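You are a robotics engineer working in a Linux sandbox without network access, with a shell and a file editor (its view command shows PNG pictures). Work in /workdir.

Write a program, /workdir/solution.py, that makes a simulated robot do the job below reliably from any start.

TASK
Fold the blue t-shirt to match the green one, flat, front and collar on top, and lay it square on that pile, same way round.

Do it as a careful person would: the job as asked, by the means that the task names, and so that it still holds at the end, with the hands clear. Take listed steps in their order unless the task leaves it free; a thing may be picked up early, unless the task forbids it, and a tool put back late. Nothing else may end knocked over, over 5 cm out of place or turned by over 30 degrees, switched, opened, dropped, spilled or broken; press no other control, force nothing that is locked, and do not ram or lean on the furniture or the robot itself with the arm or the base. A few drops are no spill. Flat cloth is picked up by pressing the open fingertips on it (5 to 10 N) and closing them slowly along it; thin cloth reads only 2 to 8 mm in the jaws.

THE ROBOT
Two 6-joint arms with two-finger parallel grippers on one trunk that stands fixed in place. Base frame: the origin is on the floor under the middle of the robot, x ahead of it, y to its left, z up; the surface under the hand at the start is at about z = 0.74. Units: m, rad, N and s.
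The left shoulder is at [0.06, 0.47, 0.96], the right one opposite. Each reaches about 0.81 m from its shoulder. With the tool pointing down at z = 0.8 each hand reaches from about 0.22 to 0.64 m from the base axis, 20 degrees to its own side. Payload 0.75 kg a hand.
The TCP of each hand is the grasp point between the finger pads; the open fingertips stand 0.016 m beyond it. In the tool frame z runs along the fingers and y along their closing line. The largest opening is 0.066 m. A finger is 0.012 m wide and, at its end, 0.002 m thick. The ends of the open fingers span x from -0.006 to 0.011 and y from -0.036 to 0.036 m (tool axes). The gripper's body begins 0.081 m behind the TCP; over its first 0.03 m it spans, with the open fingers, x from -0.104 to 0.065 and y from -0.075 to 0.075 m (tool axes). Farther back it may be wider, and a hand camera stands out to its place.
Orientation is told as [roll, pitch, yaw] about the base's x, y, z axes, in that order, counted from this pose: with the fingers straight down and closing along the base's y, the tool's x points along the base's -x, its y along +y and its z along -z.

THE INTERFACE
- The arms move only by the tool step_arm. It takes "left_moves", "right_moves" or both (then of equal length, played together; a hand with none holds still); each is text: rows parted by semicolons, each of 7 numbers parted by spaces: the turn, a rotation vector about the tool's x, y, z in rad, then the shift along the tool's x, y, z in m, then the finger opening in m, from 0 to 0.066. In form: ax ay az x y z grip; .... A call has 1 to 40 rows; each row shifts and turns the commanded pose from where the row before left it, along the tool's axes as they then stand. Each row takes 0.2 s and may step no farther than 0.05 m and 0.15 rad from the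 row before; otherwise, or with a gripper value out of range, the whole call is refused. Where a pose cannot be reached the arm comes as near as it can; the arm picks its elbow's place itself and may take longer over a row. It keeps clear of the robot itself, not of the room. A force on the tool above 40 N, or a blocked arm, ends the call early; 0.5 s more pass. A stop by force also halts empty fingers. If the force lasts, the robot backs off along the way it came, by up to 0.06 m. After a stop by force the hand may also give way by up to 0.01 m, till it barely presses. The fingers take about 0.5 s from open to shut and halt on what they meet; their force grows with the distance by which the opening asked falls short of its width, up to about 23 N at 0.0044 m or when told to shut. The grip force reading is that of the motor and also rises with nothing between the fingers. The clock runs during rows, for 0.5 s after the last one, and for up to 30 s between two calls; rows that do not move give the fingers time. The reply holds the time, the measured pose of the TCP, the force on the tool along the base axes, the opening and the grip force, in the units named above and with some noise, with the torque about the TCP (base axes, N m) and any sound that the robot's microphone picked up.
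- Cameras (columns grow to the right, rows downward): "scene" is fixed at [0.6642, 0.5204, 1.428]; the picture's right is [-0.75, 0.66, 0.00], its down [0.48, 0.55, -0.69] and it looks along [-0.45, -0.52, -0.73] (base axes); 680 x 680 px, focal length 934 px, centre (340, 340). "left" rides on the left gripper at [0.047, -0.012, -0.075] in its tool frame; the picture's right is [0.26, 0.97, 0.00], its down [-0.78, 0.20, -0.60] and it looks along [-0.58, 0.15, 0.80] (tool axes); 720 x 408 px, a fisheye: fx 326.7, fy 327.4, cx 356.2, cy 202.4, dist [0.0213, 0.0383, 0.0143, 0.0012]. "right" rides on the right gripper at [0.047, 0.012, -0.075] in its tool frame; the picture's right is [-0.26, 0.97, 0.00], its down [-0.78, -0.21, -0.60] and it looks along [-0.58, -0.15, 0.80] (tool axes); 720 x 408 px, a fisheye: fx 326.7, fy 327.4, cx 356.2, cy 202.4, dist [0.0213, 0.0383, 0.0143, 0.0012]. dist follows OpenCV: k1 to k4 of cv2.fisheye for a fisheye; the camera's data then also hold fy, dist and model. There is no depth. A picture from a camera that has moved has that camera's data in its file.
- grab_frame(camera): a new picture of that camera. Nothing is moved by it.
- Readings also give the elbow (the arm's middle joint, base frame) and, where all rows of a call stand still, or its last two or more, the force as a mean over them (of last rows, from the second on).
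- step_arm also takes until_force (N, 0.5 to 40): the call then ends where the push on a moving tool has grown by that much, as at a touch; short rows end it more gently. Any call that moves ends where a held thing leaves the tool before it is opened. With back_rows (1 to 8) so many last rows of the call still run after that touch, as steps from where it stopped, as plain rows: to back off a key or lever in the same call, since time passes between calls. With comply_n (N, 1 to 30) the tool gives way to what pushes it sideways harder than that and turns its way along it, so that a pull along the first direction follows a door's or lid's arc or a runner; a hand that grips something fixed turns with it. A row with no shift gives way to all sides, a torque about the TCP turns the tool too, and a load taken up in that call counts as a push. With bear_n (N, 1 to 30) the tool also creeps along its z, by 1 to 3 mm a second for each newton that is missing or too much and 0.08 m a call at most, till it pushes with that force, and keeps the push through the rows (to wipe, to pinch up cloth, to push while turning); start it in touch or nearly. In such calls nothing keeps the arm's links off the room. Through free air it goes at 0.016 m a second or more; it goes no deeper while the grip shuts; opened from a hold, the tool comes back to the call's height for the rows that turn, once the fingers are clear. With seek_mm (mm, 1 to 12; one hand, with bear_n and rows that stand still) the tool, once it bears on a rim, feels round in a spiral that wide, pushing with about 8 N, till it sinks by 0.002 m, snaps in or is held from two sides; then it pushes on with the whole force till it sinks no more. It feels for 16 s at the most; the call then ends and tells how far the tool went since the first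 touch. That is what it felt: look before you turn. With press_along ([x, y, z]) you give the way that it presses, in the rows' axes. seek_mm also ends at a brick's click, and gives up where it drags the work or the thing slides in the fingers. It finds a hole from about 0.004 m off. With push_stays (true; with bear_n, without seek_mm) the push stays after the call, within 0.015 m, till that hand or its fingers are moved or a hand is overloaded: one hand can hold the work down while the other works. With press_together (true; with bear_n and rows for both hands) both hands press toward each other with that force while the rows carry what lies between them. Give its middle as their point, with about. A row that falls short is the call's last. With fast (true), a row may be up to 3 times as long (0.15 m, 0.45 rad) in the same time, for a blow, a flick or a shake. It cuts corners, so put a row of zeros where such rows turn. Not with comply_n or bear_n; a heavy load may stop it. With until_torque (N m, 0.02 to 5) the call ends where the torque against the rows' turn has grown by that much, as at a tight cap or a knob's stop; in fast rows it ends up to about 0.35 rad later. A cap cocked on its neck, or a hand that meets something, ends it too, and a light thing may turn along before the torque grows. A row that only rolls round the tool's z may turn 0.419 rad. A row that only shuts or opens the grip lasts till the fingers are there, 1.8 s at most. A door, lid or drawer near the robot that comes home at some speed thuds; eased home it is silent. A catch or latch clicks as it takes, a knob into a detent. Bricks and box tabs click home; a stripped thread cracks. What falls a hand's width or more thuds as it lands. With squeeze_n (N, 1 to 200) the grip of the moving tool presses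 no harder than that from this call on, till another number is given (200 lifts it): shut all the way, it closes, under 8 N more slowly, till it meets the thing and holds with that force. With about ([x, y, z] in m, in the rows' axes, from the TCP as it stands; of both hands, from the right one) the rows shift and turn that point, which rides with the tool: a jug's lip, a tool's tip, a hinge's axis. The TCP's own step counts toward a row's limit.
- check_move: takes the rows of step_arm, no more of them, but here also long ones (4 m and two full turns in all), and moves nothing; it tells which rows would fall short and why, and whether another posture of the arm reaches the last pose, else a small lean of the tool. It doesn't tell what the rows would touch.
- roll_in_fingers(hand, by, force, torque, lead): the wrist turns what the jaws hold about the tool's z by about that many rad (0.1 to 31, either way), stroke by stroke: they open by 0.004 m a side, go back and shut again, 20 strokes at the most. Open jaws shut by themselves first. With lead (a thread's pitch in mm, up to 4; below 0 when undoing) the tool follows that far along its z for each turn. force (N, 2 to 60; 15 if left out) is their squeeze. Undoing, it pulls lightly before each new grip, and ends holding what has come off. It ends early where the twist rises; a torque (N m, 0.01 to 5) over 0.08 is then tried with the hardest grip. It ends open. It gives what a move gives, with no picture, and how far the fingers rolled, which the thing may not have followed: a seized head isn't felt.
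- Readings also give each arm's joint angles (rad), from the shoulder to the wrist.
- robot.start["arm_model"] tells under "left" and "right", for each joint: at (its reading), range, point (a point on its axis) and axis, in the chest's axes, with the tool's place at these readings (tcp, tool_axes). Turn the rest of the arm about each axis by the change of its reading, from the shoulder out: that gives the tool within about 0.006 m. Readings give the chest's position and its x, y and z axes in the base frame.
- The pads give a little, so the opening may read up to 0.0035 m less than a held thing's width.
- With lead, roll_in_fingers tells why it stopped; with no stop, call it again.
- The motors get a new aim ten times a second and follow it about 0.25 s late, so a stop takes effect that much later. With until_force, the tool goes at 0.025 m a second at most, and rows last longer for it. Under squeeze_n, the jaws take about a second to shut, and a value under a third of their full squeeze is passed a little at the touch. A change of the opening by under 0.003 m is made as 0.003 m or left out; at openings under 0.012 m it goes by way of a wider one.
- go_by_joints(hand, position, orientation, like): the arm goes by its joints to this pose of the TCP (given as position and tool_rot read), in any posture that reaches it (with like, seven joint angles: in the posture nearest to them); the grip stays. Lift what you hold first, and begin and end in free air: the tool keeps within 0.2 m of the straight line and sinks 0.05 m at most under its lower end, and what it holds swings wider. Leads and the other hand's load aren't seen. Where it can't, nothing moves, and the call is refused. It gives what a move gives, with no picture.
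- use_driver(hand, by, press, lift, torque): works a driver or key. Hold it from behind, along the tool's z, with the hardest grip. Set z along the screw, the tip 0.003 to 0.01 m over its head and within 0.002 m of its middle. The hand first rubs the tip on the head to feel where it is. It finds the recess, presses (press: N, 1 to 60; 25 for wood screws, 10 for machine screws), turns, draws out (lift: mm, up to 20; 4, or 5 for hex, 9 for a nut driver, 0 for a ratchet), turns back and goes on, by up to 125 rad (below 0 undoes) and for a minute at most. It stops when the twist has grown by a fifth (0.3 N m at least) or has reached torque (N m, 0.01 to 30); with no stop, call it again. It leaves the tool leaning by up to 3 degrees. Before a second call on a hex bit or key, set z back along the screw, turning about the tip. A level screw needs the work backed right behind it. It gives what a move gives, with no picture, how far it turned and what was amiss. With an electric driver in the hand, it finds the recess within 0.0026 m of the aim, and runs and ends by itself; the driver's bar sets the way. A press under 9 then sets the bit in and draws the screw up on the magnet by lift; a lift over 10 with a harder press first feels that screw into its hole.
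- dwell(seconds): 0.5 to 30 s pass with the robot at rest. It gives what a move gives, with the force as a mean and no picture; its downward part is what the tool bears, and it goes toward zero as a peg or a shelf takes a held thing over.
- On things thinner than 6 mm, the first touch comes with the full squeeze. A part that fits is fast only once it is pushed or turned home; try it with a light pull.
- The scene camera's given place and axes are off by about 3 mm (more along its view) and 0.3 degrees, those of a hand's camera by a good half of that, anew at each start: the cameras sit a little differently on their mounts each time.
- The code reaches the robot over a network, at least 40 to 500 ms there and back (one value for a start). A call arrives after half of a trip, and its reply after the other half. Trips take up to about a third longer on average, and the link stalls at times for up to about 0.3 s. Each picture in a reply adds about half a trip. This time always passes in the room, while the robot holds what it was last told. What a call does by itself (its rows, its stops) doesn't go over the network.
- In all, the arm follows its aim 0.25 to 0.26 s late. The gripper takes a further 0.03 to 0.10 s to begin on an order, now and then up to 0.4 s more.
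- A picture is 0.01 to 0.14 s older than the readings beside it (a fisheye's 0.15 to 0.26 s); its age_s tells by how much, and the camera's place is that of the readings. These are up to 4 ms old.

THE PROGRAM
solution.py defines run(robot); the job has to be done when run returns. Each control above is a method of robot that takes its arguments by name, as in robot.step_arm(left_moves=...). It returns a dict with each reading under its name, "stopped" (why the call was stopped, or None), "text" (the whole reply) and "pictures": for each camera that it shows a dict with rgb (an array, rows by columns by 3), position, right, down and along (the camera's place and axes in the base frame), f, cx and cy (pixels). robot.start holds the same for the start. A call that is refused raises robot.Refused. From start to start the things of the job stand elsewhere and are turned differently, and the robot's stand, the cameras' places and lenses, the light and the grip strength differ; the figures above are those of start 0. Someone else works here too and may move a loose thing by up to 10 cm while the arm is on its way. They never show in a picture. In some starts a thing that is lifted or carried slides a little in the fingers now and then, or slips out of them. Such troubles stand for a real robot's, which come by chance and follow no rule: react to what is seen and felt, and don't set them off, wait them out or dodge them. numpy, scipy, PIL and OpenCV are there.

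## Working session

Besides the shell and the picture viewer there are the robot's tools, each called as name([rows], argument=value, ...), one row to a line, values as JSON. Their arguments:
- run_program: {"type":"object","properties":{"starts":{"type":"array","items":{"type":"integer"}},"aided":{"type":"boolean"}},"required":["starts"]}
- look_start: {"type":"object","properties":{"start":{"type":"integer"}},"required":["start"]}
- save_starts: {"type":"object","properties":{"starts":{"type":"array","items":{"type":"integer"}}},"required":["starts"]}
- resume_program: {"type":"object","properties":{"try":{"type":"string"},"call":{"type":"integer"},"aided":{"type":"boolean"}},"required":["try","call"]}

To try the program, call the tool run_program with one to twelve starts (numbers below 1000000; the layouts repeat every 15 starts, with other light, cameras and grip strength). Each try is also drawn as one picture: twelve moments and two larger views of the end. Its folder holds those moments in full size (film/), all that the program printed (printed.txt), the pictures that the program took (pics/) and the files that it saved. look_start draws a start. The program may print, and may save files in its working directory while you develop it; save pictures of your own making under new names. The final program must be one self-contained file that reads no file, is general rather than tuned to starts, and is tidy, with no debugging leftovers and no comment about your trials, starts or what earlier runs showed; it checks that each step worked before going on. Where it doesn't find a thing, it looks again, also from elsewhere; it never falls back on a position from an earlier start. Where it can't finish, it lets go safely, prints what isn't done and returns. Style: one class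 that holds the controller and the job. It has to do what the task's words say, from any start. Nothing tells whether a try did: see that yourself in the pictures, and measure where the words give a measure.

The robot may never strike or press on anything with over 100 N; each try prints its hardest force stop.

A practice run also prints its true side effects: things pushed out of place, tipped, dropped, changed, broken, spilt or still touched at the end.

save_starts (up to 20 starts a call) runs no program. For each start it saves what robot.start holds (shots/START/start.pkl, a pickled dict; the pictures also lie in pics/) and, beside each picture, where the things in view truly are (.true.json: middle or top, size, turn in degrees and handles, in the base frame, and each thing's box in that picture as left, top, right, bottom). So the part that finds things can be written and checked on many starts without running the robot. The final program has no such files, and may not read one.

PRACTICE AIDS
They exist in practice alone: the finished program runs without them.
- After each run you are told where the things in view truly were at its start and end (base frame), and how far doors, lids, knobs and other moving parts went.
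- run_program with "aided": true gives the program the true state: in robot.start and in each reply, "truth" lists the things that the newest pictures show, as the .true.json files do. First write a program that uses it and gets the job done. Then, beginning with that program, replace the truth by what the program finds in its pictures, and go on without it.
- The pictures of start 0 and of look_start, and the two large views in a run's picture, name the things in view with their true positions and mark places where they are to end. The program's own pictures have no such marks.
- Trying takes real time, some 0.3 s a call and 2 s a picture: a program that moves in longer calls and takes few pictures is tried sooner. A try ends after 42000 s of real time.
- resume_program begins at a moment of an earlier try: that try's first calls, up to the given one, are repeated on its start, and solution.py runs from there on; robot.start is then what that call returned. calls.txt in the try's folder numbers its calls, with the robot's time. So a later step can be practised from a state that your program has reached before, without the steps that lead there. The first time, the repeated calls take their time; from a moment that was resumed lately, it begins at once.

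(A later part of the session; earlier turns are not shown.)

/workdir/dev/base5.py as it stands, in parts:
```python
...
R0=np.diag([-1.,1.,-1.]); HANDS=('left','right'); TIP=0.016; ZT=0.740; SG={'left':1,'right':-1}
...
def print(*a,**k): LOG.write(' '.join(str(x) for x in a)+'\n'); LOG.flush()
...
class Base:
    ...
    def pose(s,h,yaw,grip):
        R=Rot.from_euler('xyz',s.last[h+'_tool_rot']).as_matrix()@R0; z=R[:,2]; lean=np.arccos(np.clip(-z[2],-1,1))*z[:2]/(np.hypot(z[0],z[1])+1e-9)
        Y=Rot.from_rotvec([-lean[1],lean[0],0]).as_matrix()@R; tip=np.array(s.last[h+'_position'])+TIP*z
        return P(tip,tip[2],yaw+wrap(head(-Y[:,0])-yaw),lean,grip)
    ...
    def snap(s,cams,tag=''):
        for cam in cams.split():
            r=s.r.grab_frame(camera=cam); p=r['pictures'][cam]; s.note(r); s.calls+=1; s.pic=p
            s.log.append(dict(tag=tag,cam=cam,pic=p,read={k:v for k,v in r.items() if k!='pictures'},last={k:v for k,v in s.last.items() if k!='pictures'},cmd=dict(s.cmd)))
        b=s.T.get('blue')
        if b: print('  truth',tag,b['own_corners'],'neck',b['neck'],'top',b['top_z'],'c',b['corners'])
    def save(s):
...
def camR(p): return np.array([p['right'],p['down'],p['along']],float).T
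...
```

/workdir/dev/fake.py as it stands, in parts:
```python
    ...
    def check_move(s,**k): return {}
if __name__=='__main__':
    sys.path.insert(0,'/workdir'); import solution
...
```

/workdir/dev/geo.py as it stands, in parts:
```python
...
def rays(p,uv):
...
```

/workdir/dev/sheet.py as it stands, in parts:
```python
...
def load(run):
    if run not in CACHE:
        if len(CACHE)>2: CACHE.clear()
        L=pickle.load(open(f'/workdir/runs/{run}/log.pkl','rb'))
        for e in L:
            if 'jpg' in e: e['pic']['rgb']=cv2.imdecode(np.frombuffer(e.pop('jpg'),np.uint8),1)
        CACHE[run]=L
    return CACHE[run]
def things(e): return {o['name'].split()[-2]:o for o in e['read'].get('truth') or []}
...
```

View /tmp/a.png

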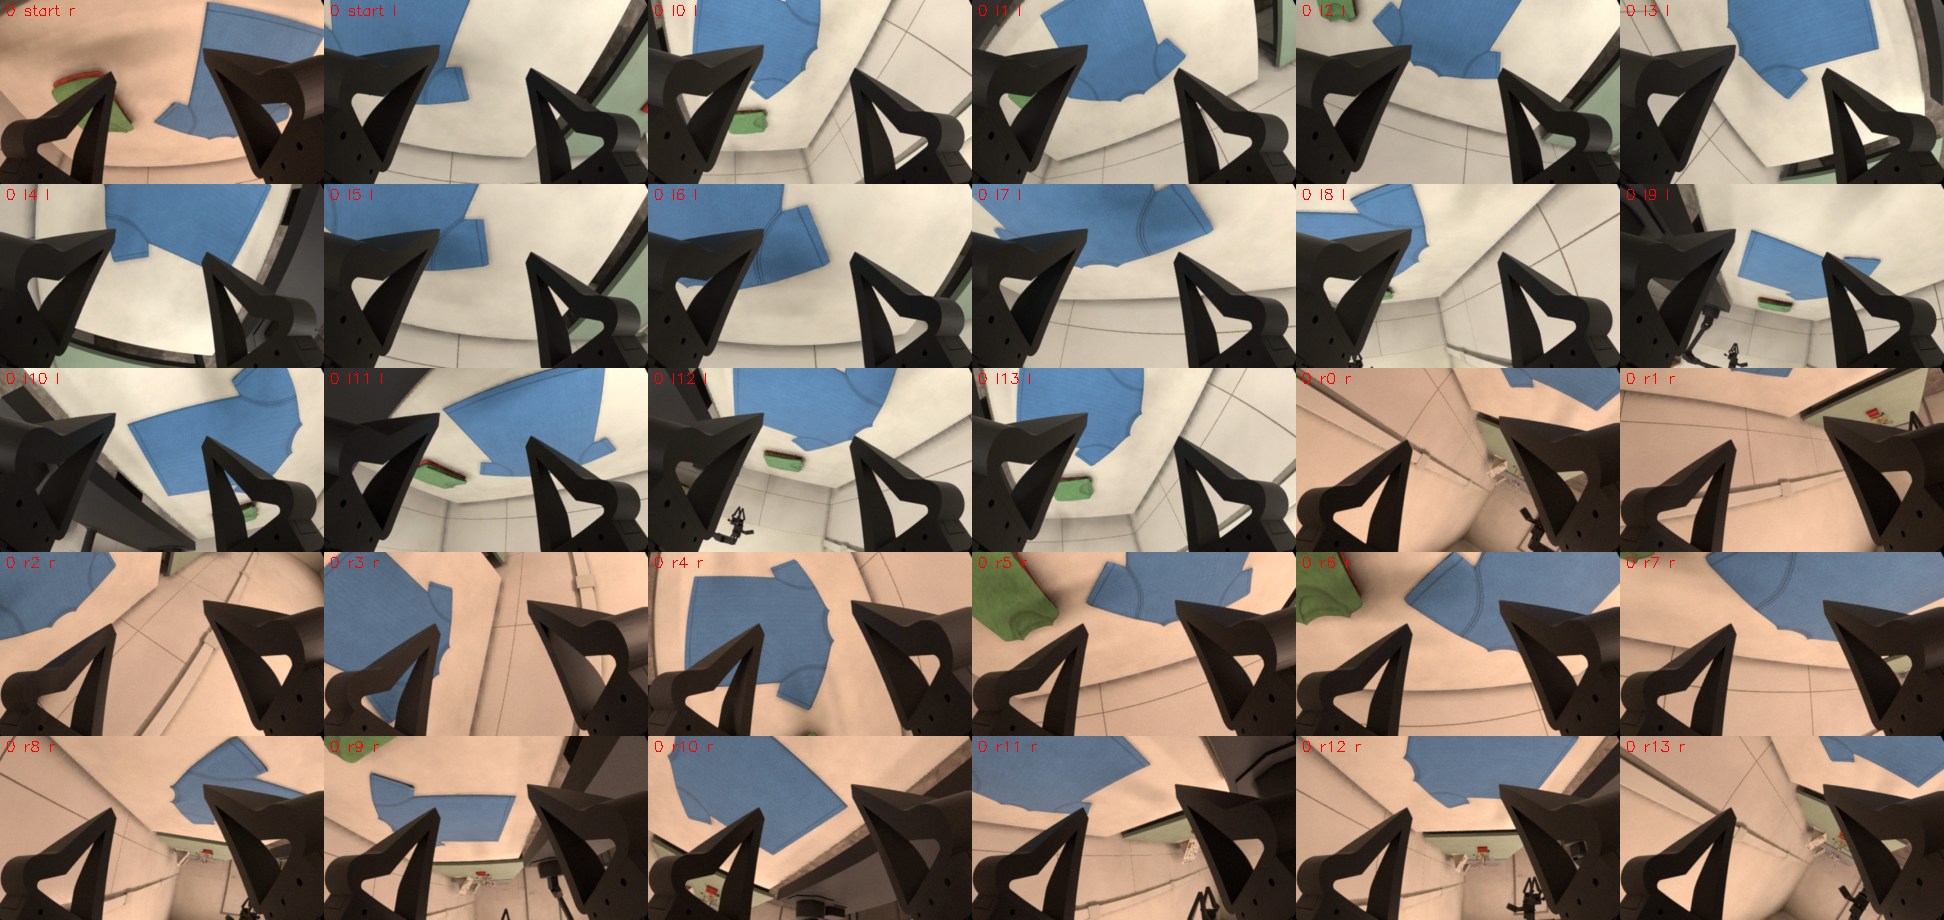

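```bash
cd /workdir/dev; cat > cal.py <<'EOF'
from sheet import *
from scipy.optimize import least_squares
from scipy.ndimage import map_coordinates, distance_transform_edt
np.set_printoptions(suppress=True,precision=2,linewidth=200)
HALF=np.array([(0,0.1665),(0.262,0.1665),(0.247,0.207),(0.340,0.259),(0.402,0.15),(0.437,0.068),(0.450,0.054),(0.439,0.028),(0.436,0)])
def field(HALF):
    poly=np.vstack([HALF,HALF[-2::-1]*[1,-1]]); m=np.zeros((1700,1800),np.uint8)
    cv2.fillPoly(m,[np.round((poly[:,::-1]+[0.45,0.2])*2000*16).astype(np.int32)],1,shift=4)
    return (distance_transform_edt(m==0)-distance_transform_edt(m>0)+np.where(m>0,1.0,0))/2000
SD=field(HALF)
def sd(q): return map_coordinates(SD,[(q[:,0]+0.2)*2000,(q[:,1]+0.45)*2000],order=1,mode='nearest')
def dirs(a): return np.array([np.cos(a),np.sin(a)]),np.array([-np.sin(a),np.cos(a)])
def uv(fr,p): U,V=dirs(fr[1]); d=np.asarray(p)[...,:2]-fr[0]; return np.stack([d@U,d@V],-1)
def classes(rgb):
    im=cv2.GaussianBlur(rgb,(0,0),0.8).astype(np.float32); lum=im.sum(-1); w=np.median(im[lum>=np.percentile(lum,80)],0); n=im/w
    blue=((n[...,2]-n[...,0])>0.2*(n[...,2]+n[...,0]))&(n[...,2]>0.25)&(n[...,2]>n[...,1])
    table=(n.min(-1)>0.45)&(n.max(-1)<1.25*n.min(-1))
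    return cv2.morphologyEx(blue.astype(np.uint8),cv2.MORPH_OPEN,np.ones((3,3),np.uint8))>0,table
def edges(p,n=400):
    blue,table=classes(p['rgb']); k=np.ones((3,3),np.uint8); b=blue.astype(np.uint8)
    e=(cv2.morphologyEx(b,cv2.MORPH_GRADIENT,cv2.getStructuringElement(cv2.MORPH_CROSS,(3,3)))>0)&(cv2.dilate(table.astype(np.uint8),np.ones((7,7),np.uint8))>0)
    e&=~(cv2.dilate((p['rgb'].max(-1)<0.22*np.percentile(p['rgb'],95)).astype(np.uint8),np.ones((7,7),np.uint8))>0)
    q=np.argwhere(e)[:,::-1].astype(float); q=q[np.random.default_rng(0).permutation(len(q))[:n]]
    return rays(p,q)
def true_frame(T):
    c=np.array(T['blue']['own_corners'])[:,:2]; n=np.array(T['blue']['neck'])[:2]; d=(c[2]+c[1]-c[3]-c[0]); a=np.arctan2(d[1],d[0])-np.pi/2
    return (c[0]+c[1])/2,a
def hit(C,R,r,z=0.7425):
    d=r@R.T; k=(z-C[2])/np.minimum(d[:,2],-0.05); return C+d*k[:,None],k,-d[:,2]
def resid(C,R,r,fr):
    X,k,s=hit(C,R,r); return sd(uv(fr,X))/k*np.sqrt(np.clip(s,0.05,1))*327
def fit_one(p,r,fr):
    C0=np.array(p['position']); R0=camR(p); x=np.zeros(6)
    f=lambda x:np.r_[resid(C0+x[3:]*0.01,Rot.from_rotvec(np.radians(x[:3])).as_matrix()@R0,r,fr)*0.3,x[:3]/5,x[3:]/1.5]
    for sc in (5,1,0.4): s=least_squares(f,x,loss='soft_l1' if sc>2 else 'cauchy',f_scale=sc); x=s.x
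    return x,np.median(np.abs(s.fun[:-6]))/0.3,np.sqrt(np.diag(np.linalg.inv(s.jac.T@s.jac)))
if __name__=='__main__':
  for run in sys.argv[1:]:
    L=load(run); fr=true_frame(things(L[0]) if 'blue' in things(L[0]) else things(L[3]))
    for e in L:
        r=edges(e['pic']); X,k,s=hit(np.array(e['pic']['position']),camR(e['pic']),r); r=r[(np.abs(sd(uv(fr,X)))<0.1)&(s>0.3)]
        if len(r)<100: continue
        x,m,sg=fit_one(e['pic'],r,fr); R=camR(e['pic'])
        print(run[9:],e['tag'],e['cam'][0],len(r),'res %.2f'%m,'rot',x[:3],'cam',R.T@x[:3],'pos',(x[3:]*10).round(),'sd',sg[:3].max().round(2), 'q',np.degrees(e['read'].get(e['cam']+'_joint angles',[0])).round())
EOF
python3 cal.py 011_start0 011_start6
```

```text
0 start s 400 res 0.18 rot [-0.15  0.09  0.06] cam [ 0.17 -0.06 -0.03] pos [ 1. -3. -6.] sd 1.0 q [0.]
0 start r 400 res 0.54 rot [ 0.   -5.35  7.33] cam [-5.27  5.41 -5.04] pos [-12.   0. -10.] sd 0.35 q [62. 26.  0. 75.  0. 80. 62.]
0 start l 400 res 0.50 rot [ 2.41 -0.04  0.06] cam [-0.65  1.91  1.32] pos [-0.  1.  3.] sd 0.68 q [13.  8.  0. 94.  0. 79. 13.]
0 l0 l 400 res 0.60 rot [ 1.48 -2.08  3.24] cam [ 1.65  3.77 -0.32] pos [-30.  -4.   2.] sd 1.18 q [0.]
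0 l1 l 400 res 0.59 rot [ 1.88 -0.98  0.9 ] cam [0.09 2.24 0.51] pos [4. 1. 5.] sd 0.57 q [0.]
0 l2 l 400 res 0.61 rot [ 1.88 -0.97  1.6 ] cam [-1.63  2.09 -0.13] pos [-5.  3.  1.] sd 0.76 q [0.]
0 l3 l 400 res 0.56 rot [ 1.76 -0.2   0.07] cam [-1.61  0.51  0.55] pos [-4.  9. -2.] sd 1.05 q [0.]
0 l4 l 400 res 0.46 rot [2.08 0.79 0.64] cam [-2.21  0.45 -0.54] pos [ 2.  1. -3.] sd 0.85 q [0.]
0 l5 l 400 res 0.60 rot [2.17 0.38 0.86] cam [-0.19  2.29  0.56] pos [ 3. -2.  3.] sd 1.35 q [0.]
0 l6 l 400 res 0.76 rot [1.17 1.61 0.96] cam [ 1.61  1.51 -0.08] pos [ 5. -0.  8.] sd 1.27 q [0.]
0 l7 l 400 res 0.71 rot [ 1.1   0.86 -0.91] cam [ 1.32 -0.36  0.96] pos [ 1. -0. -3.] sd 0.37 q [0.]
0 l8 l 400 res 0.57 rot [1.59 0.42 1.68] cam [ 1.97  1.26 -0.2 ] pos [-16.  -9.  -3.] sd 0.51 q [0.]
0 l9 l 322 res 0.50 rot [ 0.99  1.66 -0.96] cam [ 1.45 -1.26 -0.98] pos [ 5. -2. -2.] sd 0.5 q [0.]
0 l10 l 400 res 0.57 rot [1.33 0.94 1.35] cam [ 0.64 -0.03 -2.02] pos [-3.  5. -1.] sd 0.27 q [0.]
0 l11 l 400 res 0.51 rot [ 0.84 -0.72 -0.62] cam [-0.02  0.    1.26] pos [3. 2. 5.] sd 0.26 q [0.]
0 l12 l 400 res 0.62 rot [2.27 1.55 1.02] cam [ 2.39  0.89 -1.43] pos [-11.  -8.  -0.] sd 0.43 q [0.]
0 l13 l 400 res 0.51 rot [ 1.48 -1.68  2.05] cam [1.46 2.65 0.26] pos [-23.  -6.   1.] sd 1.19 q [0.]
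0 r0 r 388 res 0.40 rot [-5.06 -5.17  2.38] cam [ 1.03  2.74 -7.03] pos [-8.  9.  4.] sd 1.61 q [0.]
0 r1 r 294 res 0.51 rot [-3.89 -7.9   5.12] cam [-2.27  4.3  -8.94] pos [ 1. -1.  4.] sd 1.57 q [0.]
0 r2 r 400 res 0.48 rot [ -7.25 -12.63   0.14] cam [ -6.88   5.51 -11.6 ] pos [-56.  53. -13.] sd 2.57 q [0.]
0 r3 r 400 res 0.54 rot [-5.25 -9.7   2.93] cam [-2.69  7.14 -8.49] pos [-16.  21.   1.] sd 0.63 q [0.]
0 r4 r 400 res 0.64 rot [-2.47 -9.01  3.77] cam [ 1.36  8.32 -5.51] pos [-18.   6.   2.] sd 0.51 q [0.]
0 r5 r 400 res 0.78 rot [-1.8  -6.46  4.92] cam [-5.37  4.26 -4.7 ] pos [-11.   7.  -8.] sd 0.71 q [0.]
0 r6 r 400 res 0.74 rot [-2.07 -6.17  6.63] cam [-4.93  4.02 -6.78] pos [-10.   2. -11.] sd 0.32 q [0.]
0 r7 r 396 res 0.64 rot [-4.17 -4.62  5.43] cam [-2.06  2.7  -7.53] pos [-9. 14. -0.] sd 0.58 q [0.]
0 r8 r 283 res 0.59 rot [-7.17 -6.96  3.01] cam [ 4.47  2.03 -9.21] pos [-18.  15.   6.] sd 0.7 q [0.]
0 r9 r 400 res 0.60 rot [-1.95 -6.64  7.  ] cam [ 1.39  3.45 -9.11] pos [ 1. -0. -8.] sd 0.32 q [0.]
0 r10 r 392 res 0.43 rot [-1.32 -4.09  5.79] cam [ 2.98  2.5  -6.07] pos [5. 3. 5.] sd 0.43 q [0.]
0 r11 r 323 res 1.10 rot [21.96 -6.98 15.01] cam [-15.62  21.95   5.53] pos [  16. -194.  -76.] sd 0.81 q [0.]
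0 r12 r 400 res 0.48 rot [-3.48 -5.35  4.53] cam [ 2.56  2.33 -7.02] pos [ 3. 19. -6.] sd 0.46 q [0.]
0 r13 r 367 res 0.47 rot [-5.78 -6.19  3.5 ] cam [ 0.89  3.55 -8.4 ] pos [-6. 20.  3.] sd 1.51 q [0.]
0 end s 400 res 0.15 rot [-0.21  0.09  0.04] cam [ 0.22 -0.08  0.02] pos [ 0. -2. -7.] sd 0.99 q [0.]
6 start s 400 res 0.17 rot [-0.08 -0.12  0.09] cam [-0.09 -0.14  0.05] pos [-0.  5. -4.] sd 0.63 q [0.]
6 start r 400 res 0.57 rot [ 0.64 -0.81  5.17] cam [-0.68  3.72 -3.67] pos [-4. -5.  0.] sd 0.54 q [54. 25.  0. 66.  0. 90. 54.]
6 start l 400 res 0.51 rot [-0.59  0.31  1.59] cam [ 0.47  0.55 -1.56] pos [ 2. 14. -0.] sd 0.56 q [50.  4.  0. 81.  0. 95. 50.]
6 l0 l 400 res 0.60 rot [-0.82  1.1   1.91] cam [-0.43  0.22 -2.3 ] pos [ 1.  4. -3.] sd 0.7 q [0.]
6 l1 l 400 res 0.55 rot [0.22 0.9  1.7 ] cam [ 0.89  0.77 -1.54] pos [5. 2. 1.] sd 0.58 q [0.]
6 l2 l 400 res 0.50 rot [-0.57  0.36  1.3 ] cam [ 0.52  0.19 -1.36] pos [ 0. 15.  1.] sd 0.72 q [0.]
6 l3 l 400 res 0.45 rot [-0.05 -0.23  0.7 ] cam [-0.03  0.06 -0.74] pos [-10.  12.  -2.] sd 0.94 q [0.]
6 l4 l 400 res 0.50 rot [0.04 0.91 1.28] cam [-0.13  1.31 -0.86] pos [-3.  7. -2.] sd 0.84 q [0.]
6 l5 l 400 res 0.58 rot [-1.03  0.31  1.63] cam [ 0.58  0.19 -1.86] pos [ 1.  8. -5.] sd 0.77 q [0.]
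6 l6 l 400 res 0.80 rot [-0.7   0.15  2.13] cam [ 0.13  0.7  -2.13] pos [ 2.  3. -6.] sd 0.81 q [0.]
6 l7 l 400 res 0.65 rot [-0.7   0.89  2.6 ] cam [ 0.2   1.96 -2.04] pos [-2. -6.  2.] sd 0.65 q [0.]
6 l8 l 400 res 0.64 rot [-0.83  0.94  1.56] cam [-0.83  0.97 -1.54] pos [-4. -0.  6.] sd 0.3 q [0.]
6 l9 l 400 res 0.60 rot [-1.95  1.56  1.04] cam [-1.69 -0.02 -2.11] pos [ 6. -3. -2.] sd 0.36 q [0.]
6 l10 l 400 res 0.48 rot [-0.44  1.93  1.52] cam [-1.41  0.08 -2.06] pos [ 5.  1. -2.] sd 0.35 q [0.]
6 l11 l 400 res 0.56 rot [0.29 1.   1.99] cam [ 0.76  1.64 -1.33] pos [6. 4. 1.] sd 0.3 q [0.]
6 l12 l 400 res 0.55 rot [-0.34  2.26  1.21] cam [-0.02  0.33 -2.57] pos [  7. -12.   4.] sd 0.42 q [0.]
6 l13 l 400 res 0.58 rot [-0.81  1.23  1.79] cam [-0.4   0.05 -2.29] pos [ 3.  4. -2.] sd 0.7 q [0.]
6 r0 r 389 res 0.48 rot [-2.06 -1.58  4.79] cam [ 0.04  3.91 -3.8 ] pos [19.  6.  8.] sd 1.16 q [0.]
6 r1 r 400 res 0.48 rot [-3.38 -5.59  2.19] cam [-2.25 -0.29 -6.5 ] pos [-37.  30.   0.] sd 0.88 q [0.]
6 r2 r 400 res 0.47 rot [-0.2  -4.4   3.65] cam [-0.74  4.25 -3.75] pos [-8. -9. -1.] sd 0.88 q [0.]
6 r3 r 400 res 0.53 rot [-0.49 -3.58  3.5 ] cam [ 0.3   3.29 -3.79] pos [-1. -5.  0.] sd 0.76 q [0.]
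6 r4 r 400 res 0.63 rot [ 0.55 -3.42  3.79] cam [ 1.79  3.32 -3.49] pos [ -9. -12.  -1.] sd 0.64 q [0.]
6 r5 r 400 res 0.70 rot [ 0.11 -0.1   4.84] cam [ 0.08  3.03 -3.77] pos [ 1. -3.  1.] sd 0.77 q [0.]
6 r6 r 400 res 0.83 rot [ 0.83 -1.69  5.14] cam [-1.61  3.79 -3.61] pos [-3. -5. -5.] sd 0.93 q [0.]
6 r7 r 400 res 0.63 rot [-1.4  -2.69  3.87] cam [-1.51  2.69 -3.84] pos [-5.  1. -0.] sd 0.64 q [0.]
6 r8 r 400 res 0.63 rot [-0.26 -4.29  3.42] cam [-0.24  1.79 -5.18] pos [-5. -2.  3.] sd 0.29 q [0.]
6 r9 r 400 res 0.66 rot [ 0.43 -3.25  4.26] cam [-0.56  2.76 -4.58] pos [ 3. -4. -1.] sd 0.37 q [0.]
6 r10 r 390 res 0.49 rot [ 1.21 -0.95  5.13] cam [-0.36  2.77 -4.57] pos [6. 1. 3.] sd 0.4 q [0.]
6 r11 r 400 res 0.64 rot [-0.78 -2.09  4.45] cam [-0.77  3.09 -3.82] pos [-3.  0.  3.] sd 0.32 q [0.]
6 r12 r 400 res 0.61 rot [-0.47 -3.23  3.7 ] cam [ 0.29  2.3  -4.35] pos [3. 8. 4.] sd 0.41 q [0.]
6 r13 r 389 res 0.48 rot [-2.11 -1.77  4.7 ] cam [ 0.04  3.76 -3.94] pos [16.  7.  8.] sd 1.16 q [0.]
6 end s 400 res 0.16 rot [-0.09 -0.1   0.08] cam [-0.07 -0.13  0.06] pos [-0.  5. -4.] sd 0.63 q [0.]
```

```bash
cd /workdir; ls; ls dev runs; cat dev/base5.py
```

```text
dev
pics
runs
shots
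solution.py
start0
dev:
base.py
base2.py
base3.py
base4.py
base5.py
cal.py
e1.py
e2.py
e3.py
e4.py
e5.py
e6.py
e7.py
fake.py
geo.py
hv.py
hv2.py
lg.py
log.pkl
log.txt
ov.py
p1.py
p2.py
sheet.py
st.py

runs:
002_start12
003_start0
003_start12
003_start6
004_start0
004_start1
004_start12
004_start13
004_start2
004_start3
004_start4
004_start8
006_start0
006_start10
006_start11
006_start12
006_start13
006_start18
006_start21
006_start27
006_start3
006_start4
006_start8
006_start9
007_start0
007_start10
007_start11
007_start12
007_start13
007_start18
007_start21
007_start27
007_start3
007_start4
007_start8
007_start9
008_start10
009_start10
010_start0
010_start1
010_start10
010_start12
010_start13
010_start14
010_start3
010_start5
010_start6
010_start7
010_start8
010_start9
011_start0
011_start12
011_start3
011_start5
011_start6
011_start8
import numpy as np, cv2, pickle, time
from scipy.spatial.transform import Rotation as Rot
R0=np.diag([-1.,1.,-1.]); HANDS=('left','right'); TIP=0.016; ZT=0.740; SG={'left':1,'right':-1}
SH={'left':np.array([0.06,0.47,0.96]),'right':np.array([0.06,-0.47,0.96])}
rad=np.radians; NAN=np.nan; L1,L2,L3=0.3058,0.300,0.216
LOG=open('log.txt','w')
def print(*a,**k): LOG.write(' '.join(str(x) for x in a)+'\n'); LOG.flush()
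def unit(v): v=np.array(v,float); return v/np.linalg.norm(v)
def wrap(a): return (a+np.pi)%(2*np.pi)-np.pi
def dirs(a): return np.array([np.cos(a),np.sin(a)]),np.array([-np.sin(a),np.cos(a)])
def head(v): return np.arctan2(v[1],v[0])
def rel(fr,u,v): U,V=dirs(fr[1]); return u*U+v*V
def at(fr,u,v): return fr[0]+rel(fr,u,v)
def tilt(deg,toward): return rad(deg)*dirs(toward)[0]
def P(xy=(NAN,NAN),z=NAN,yaw=NAN,lean=(NAN,NAN),grip=NAN): return np.array([xy[0],xy[1],z,yaw,lean[0],lean[1],grip],float)
def axes(p): return Rot.from_rotvec([[p[5],-p[4],0]]).as_matrix()[0]@Rot.from_euler('z',p[3]).as_matrix()@R0
def pointing(p):
    t=np.hypot(p[...,4],p[...,5])+1e-9; return np.stack([p[...,4]*np.sin(t)/t,p[...,5]*np.sin(t)/t,-np.cos(t)],-1)
def strain(h,p,slack=0.0):
    """>0 where the arm is past its reach, its shoulder stop or too near a straight wrist"""
    z=pointing(p); w=p[...,:3]-L3*z-SH[h]; r=np.hypot(w[...,0],w[...,1]); D=np.minimum(np.hypot(r,w[...,2]),0.605); e=np.arctan2(w[...,2],r)
    up=e+np.arccos(np.clip((L1*L1+D*D-L2*L2)/(2*L1*D),-1,1)); fore=e-np.arccos(np.clip((L2*L2+D*D-L1*L1)/(2*L2*D),-1,1))
    bend=np.arccos(np.clip(np.cos(fore)*(w[...,0]*z[...,0]+w[...,1]*z[...,1])/r+np.sin(fore)*z[...,2],-1,1))
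    return np.maximum.reduce([np.hypot(r,w[...,2])-0.586,0.1*(rad(10)-up),0.1*(rad(18)-bend)])-slack
def settle(h,p,slack=0.0):
    if strain(h,p,slack)<=0: return p
    k=np.array(sorted(np.arange(-30,70,0.5),key=abs)); Q=np.tile(p,(len(k),1)); Q[:,4:6]+=rad(k)[:,None]*unit(p[:2]-SH[h][:2])
    return Q[np.argmin(np.maximum(strain(h,Q,slack),0))]
HULL=np.array([(x,y,-0.097) for x in(-0.012,0.012) for y in(-0.075,0.075)]+[(x,y,z) for x in(-0.104,0.065) for y in(-0.012,0.012) for z in(-0.097,-0.127)])
def clear(p):
    H=p[:3]+HULL@axes(p).T; return bool(((H[:,0]>0.182)|(H[:,2]>0.85)).all())
class Base:
    def __init__(s,robot):
        s.r=robot; s.last=robot.start; s.log=[]; s.t0=time.time(); s.T={}; s.note(robot.start); s.calls=0
        s.cmd={h:s.pose(h,0.0,0.066) for h in HANDS}
    def note(s,r):
        for o in r.get('truth') or []: s.T[o['name'].split()[-2]]=o
    def pose(s,h,yaw,grip):
        R=Rot.from_euler('xyz',s.last[h+'_tool_rot']).as_matrix()@R0; z=R[:,2]; lean=np.arccos(np.clip(-z[2],-1,1))*z[:2]/(np.hypot(z[0],z[1])+1e-9)
        Y=Rot.from_rotvec([-lean[1],lean[0],0]).as_matrix()@R; tip=np.array(s.last[h+'_position'])+TIP*z
        return P(tip,tip[2],yaw+wrap(head(-Y[:,0])-yaw),lean,grip)
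    def show(s,tag,hands=HANDS):
        l=s.last
        for h in hands:
            c=s.cmd[h]; p=s.pose(h,c[3],0)
            print(f"{tag:8s} c={s.calls} t={l['time_s']} w={time.time()-s.t0:.0f} {h[0]} tip={np.round(p[:3],3).tolist()} rot={np.round(np.degrees(p[3:6])).astype(int).tolist()} err={np.round((p-c)[:3]*1000).astype(int).tolist()} rerr={np.round(np.degrees((p-c)[3:6])).astype(int).tolist()} F={l.get(h+'_mean force',l[h+'_ft_force'])} o={l[h+'_opening']} {l['stopped'] or ''}")
        extra=[x for x in l['text'].split('\n') if x and not x.startswith(('left_','right_','time_s','chest','left joints','right joints'))]
        if extra: print('   ',extra)
    @staticmethod
    def row(p,q):
        R,Q=axes(p),axes(q); return np.r_[Rot.from_matrix(R.T@Q).as_rotvec(),R.T@(q[:3]-TIP*Q[:,2]-p[:3]+TIP*R[:,2]),q[6]]
    def between(s,a,b,step):
        """the rows' poses from a (not included) to b, as dicts by hand"""
        n=int(step) if step>=1 else 1
        for h in a: n=max(n,int(np.ceil(np.linalg.norm((b[h]-a[h])[:3])/min(step,0.047)-1e-6)),int(np.ceil(np.linalg.norm((b[h]-a[h])[3:6])/0.146)))
        out=[a]
        for i in range(1,n+1):
            k={h:settle(h,a[h]+(b[h]-a[h])*i/n,0.006) for h in a}; p=out[-1]
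            m=max(int(max(np.linalg.norm(r[:3])/0.148,np.linalg.norm(r[3:6])/0.049))+1 for r in (s.row(p[h],k[h]) for h in a))
            out+=[{h:p[h]+(k[h]-p[h])*j/m for h in a} for j in range(1,m+1)]
        return out[1:]
    def go(s,*keys,**kw):
        hands=[h for h in HANDS if any(h in k for k,_ in keys)]; way=[{h:s.cmd[h] for h in hands}]; want=way[0]
        for k,step in keys:
            want={h:np.where(np.isnan(k[h]),want[h],k[h]) if h in k else want[h] for h in hands}
            way+=s.between(way[-1],{h:settle(h,want[h]) if h in k and not np.isnan(k[h][:6]).all() else np.r_[way[-1][h][:6],want[h][6]] for h in hands},step)
        for i in range(0,len(way)-1,40):
            w=way[i:i+41]; s.calls+=1
            s.last=s.r.step_arm(**{h+'_moves':';'.join(' '.join(f'{v:.5f}' for v in s.row(p[h],q[h])) for p,q in zip(w,w[1:])) for h in hands},**kw); cut=False
            cut=bool(s.last['stopped']) or 'hand out of reach' in s.last['text']
            for h in hands: s.cmd[h]=w[-1][h]
            if cut:
                s.show('SHORT',hands)
                for h in hands: s.cmd[h]=s.pose(h,s.cmd[h][3],s.cmd[h][6])
            if cut and i+41<len(way): return s.go((way[-1],0.04),**kw)
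        return s.last
    def snap(s,cams,tag=''):
        for cam in cams.split():
            r=s.r.grab_frame(camera=cam); p=r['pictures'][cam]; s.note(r); s.calls+=1; s.pic=p
            s.log.append(dict(tag=tag,cam=cam,pic=p,read={k:v for k,v in r.items() if k!='pictures'},last={k:v for k,v in s.last.items() if k!='pictures'},cmd=dict(s.cmd)))
        b=s.T.get('blue')
        if b: print('  truth',tag,b['own_corners'],'neck',b['neck'],'top',b['top_z'],'c',b['corners'])
    def save(s):
        if s.fake: return
        out=[]
        for e in s.log:
            if 'jpg' not in e: e['jpg']=cv2.imencode('.jpg',e['pic']['rgb'],[cv2.IMWRITE_JPEG_QUALITY,95,cv2.IMWRITE_JPEG_SAMPLING_FACTOR,cv2.IMWRITE_JPEG_SAMPLING_FACTOR_444])[1].tobytes()
            out.append({**e,'pic':{k:v for k,v in e['pic'].items() if k!='rgb'}})
        pickle.dump(out,open('log.pkl','wb'))
def camR(p): return np.array([p['right'],p['down'],p['along']],float).T
def project(p,P):
    q=(np.asarray(P,float)-p['position'])@camR(p)
    r=np.hypot(q[...,0],q[...,1])+1e-12; th=np.arctan2(r,q[...,2]); k=p['dist']; t2=th*th
    d=th*(1+t2*(k[0]+t2*(k[1]+t2*(k[2]+t2*k[3]))))
    return np.stack([p['cx']+p['f']*d*q[...,0]/r,p['cy']+p['fy']*d*q[...,1]/r],-1)
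def extreme(pic,c,d,z=0.744):
    g=np.arange(-0.06,0.06,0.001); X,Y=np.meshgrid(c[0]+g,c[1]+g,indexing='ij')
    uv=project(pic,np.stack([X,Y,np.full_like(X,z)],-1)).astype(np.float32)
    im=cv2.remap(pic['rgb'],uv[...,0],uv[...,1],cv2.INTER_LINEAR).astype(int)
    m=cv2.morphologyEx(((im[...,2]-im[...,0]>25)&(im[...,2]>70)).astype(np.uint8),cv2.MORPH_OPEN,np.ones((3,3),np.uint8))>0
    if m.sum()<200: return c
    Q=np.stack([X[m],Y[m]],-1); s=Q@d; q=Q[s>s.max()-0.003].mean(0)+0.002*d
    return q if np.linalg.norm(q-c)<0.035 else c
```

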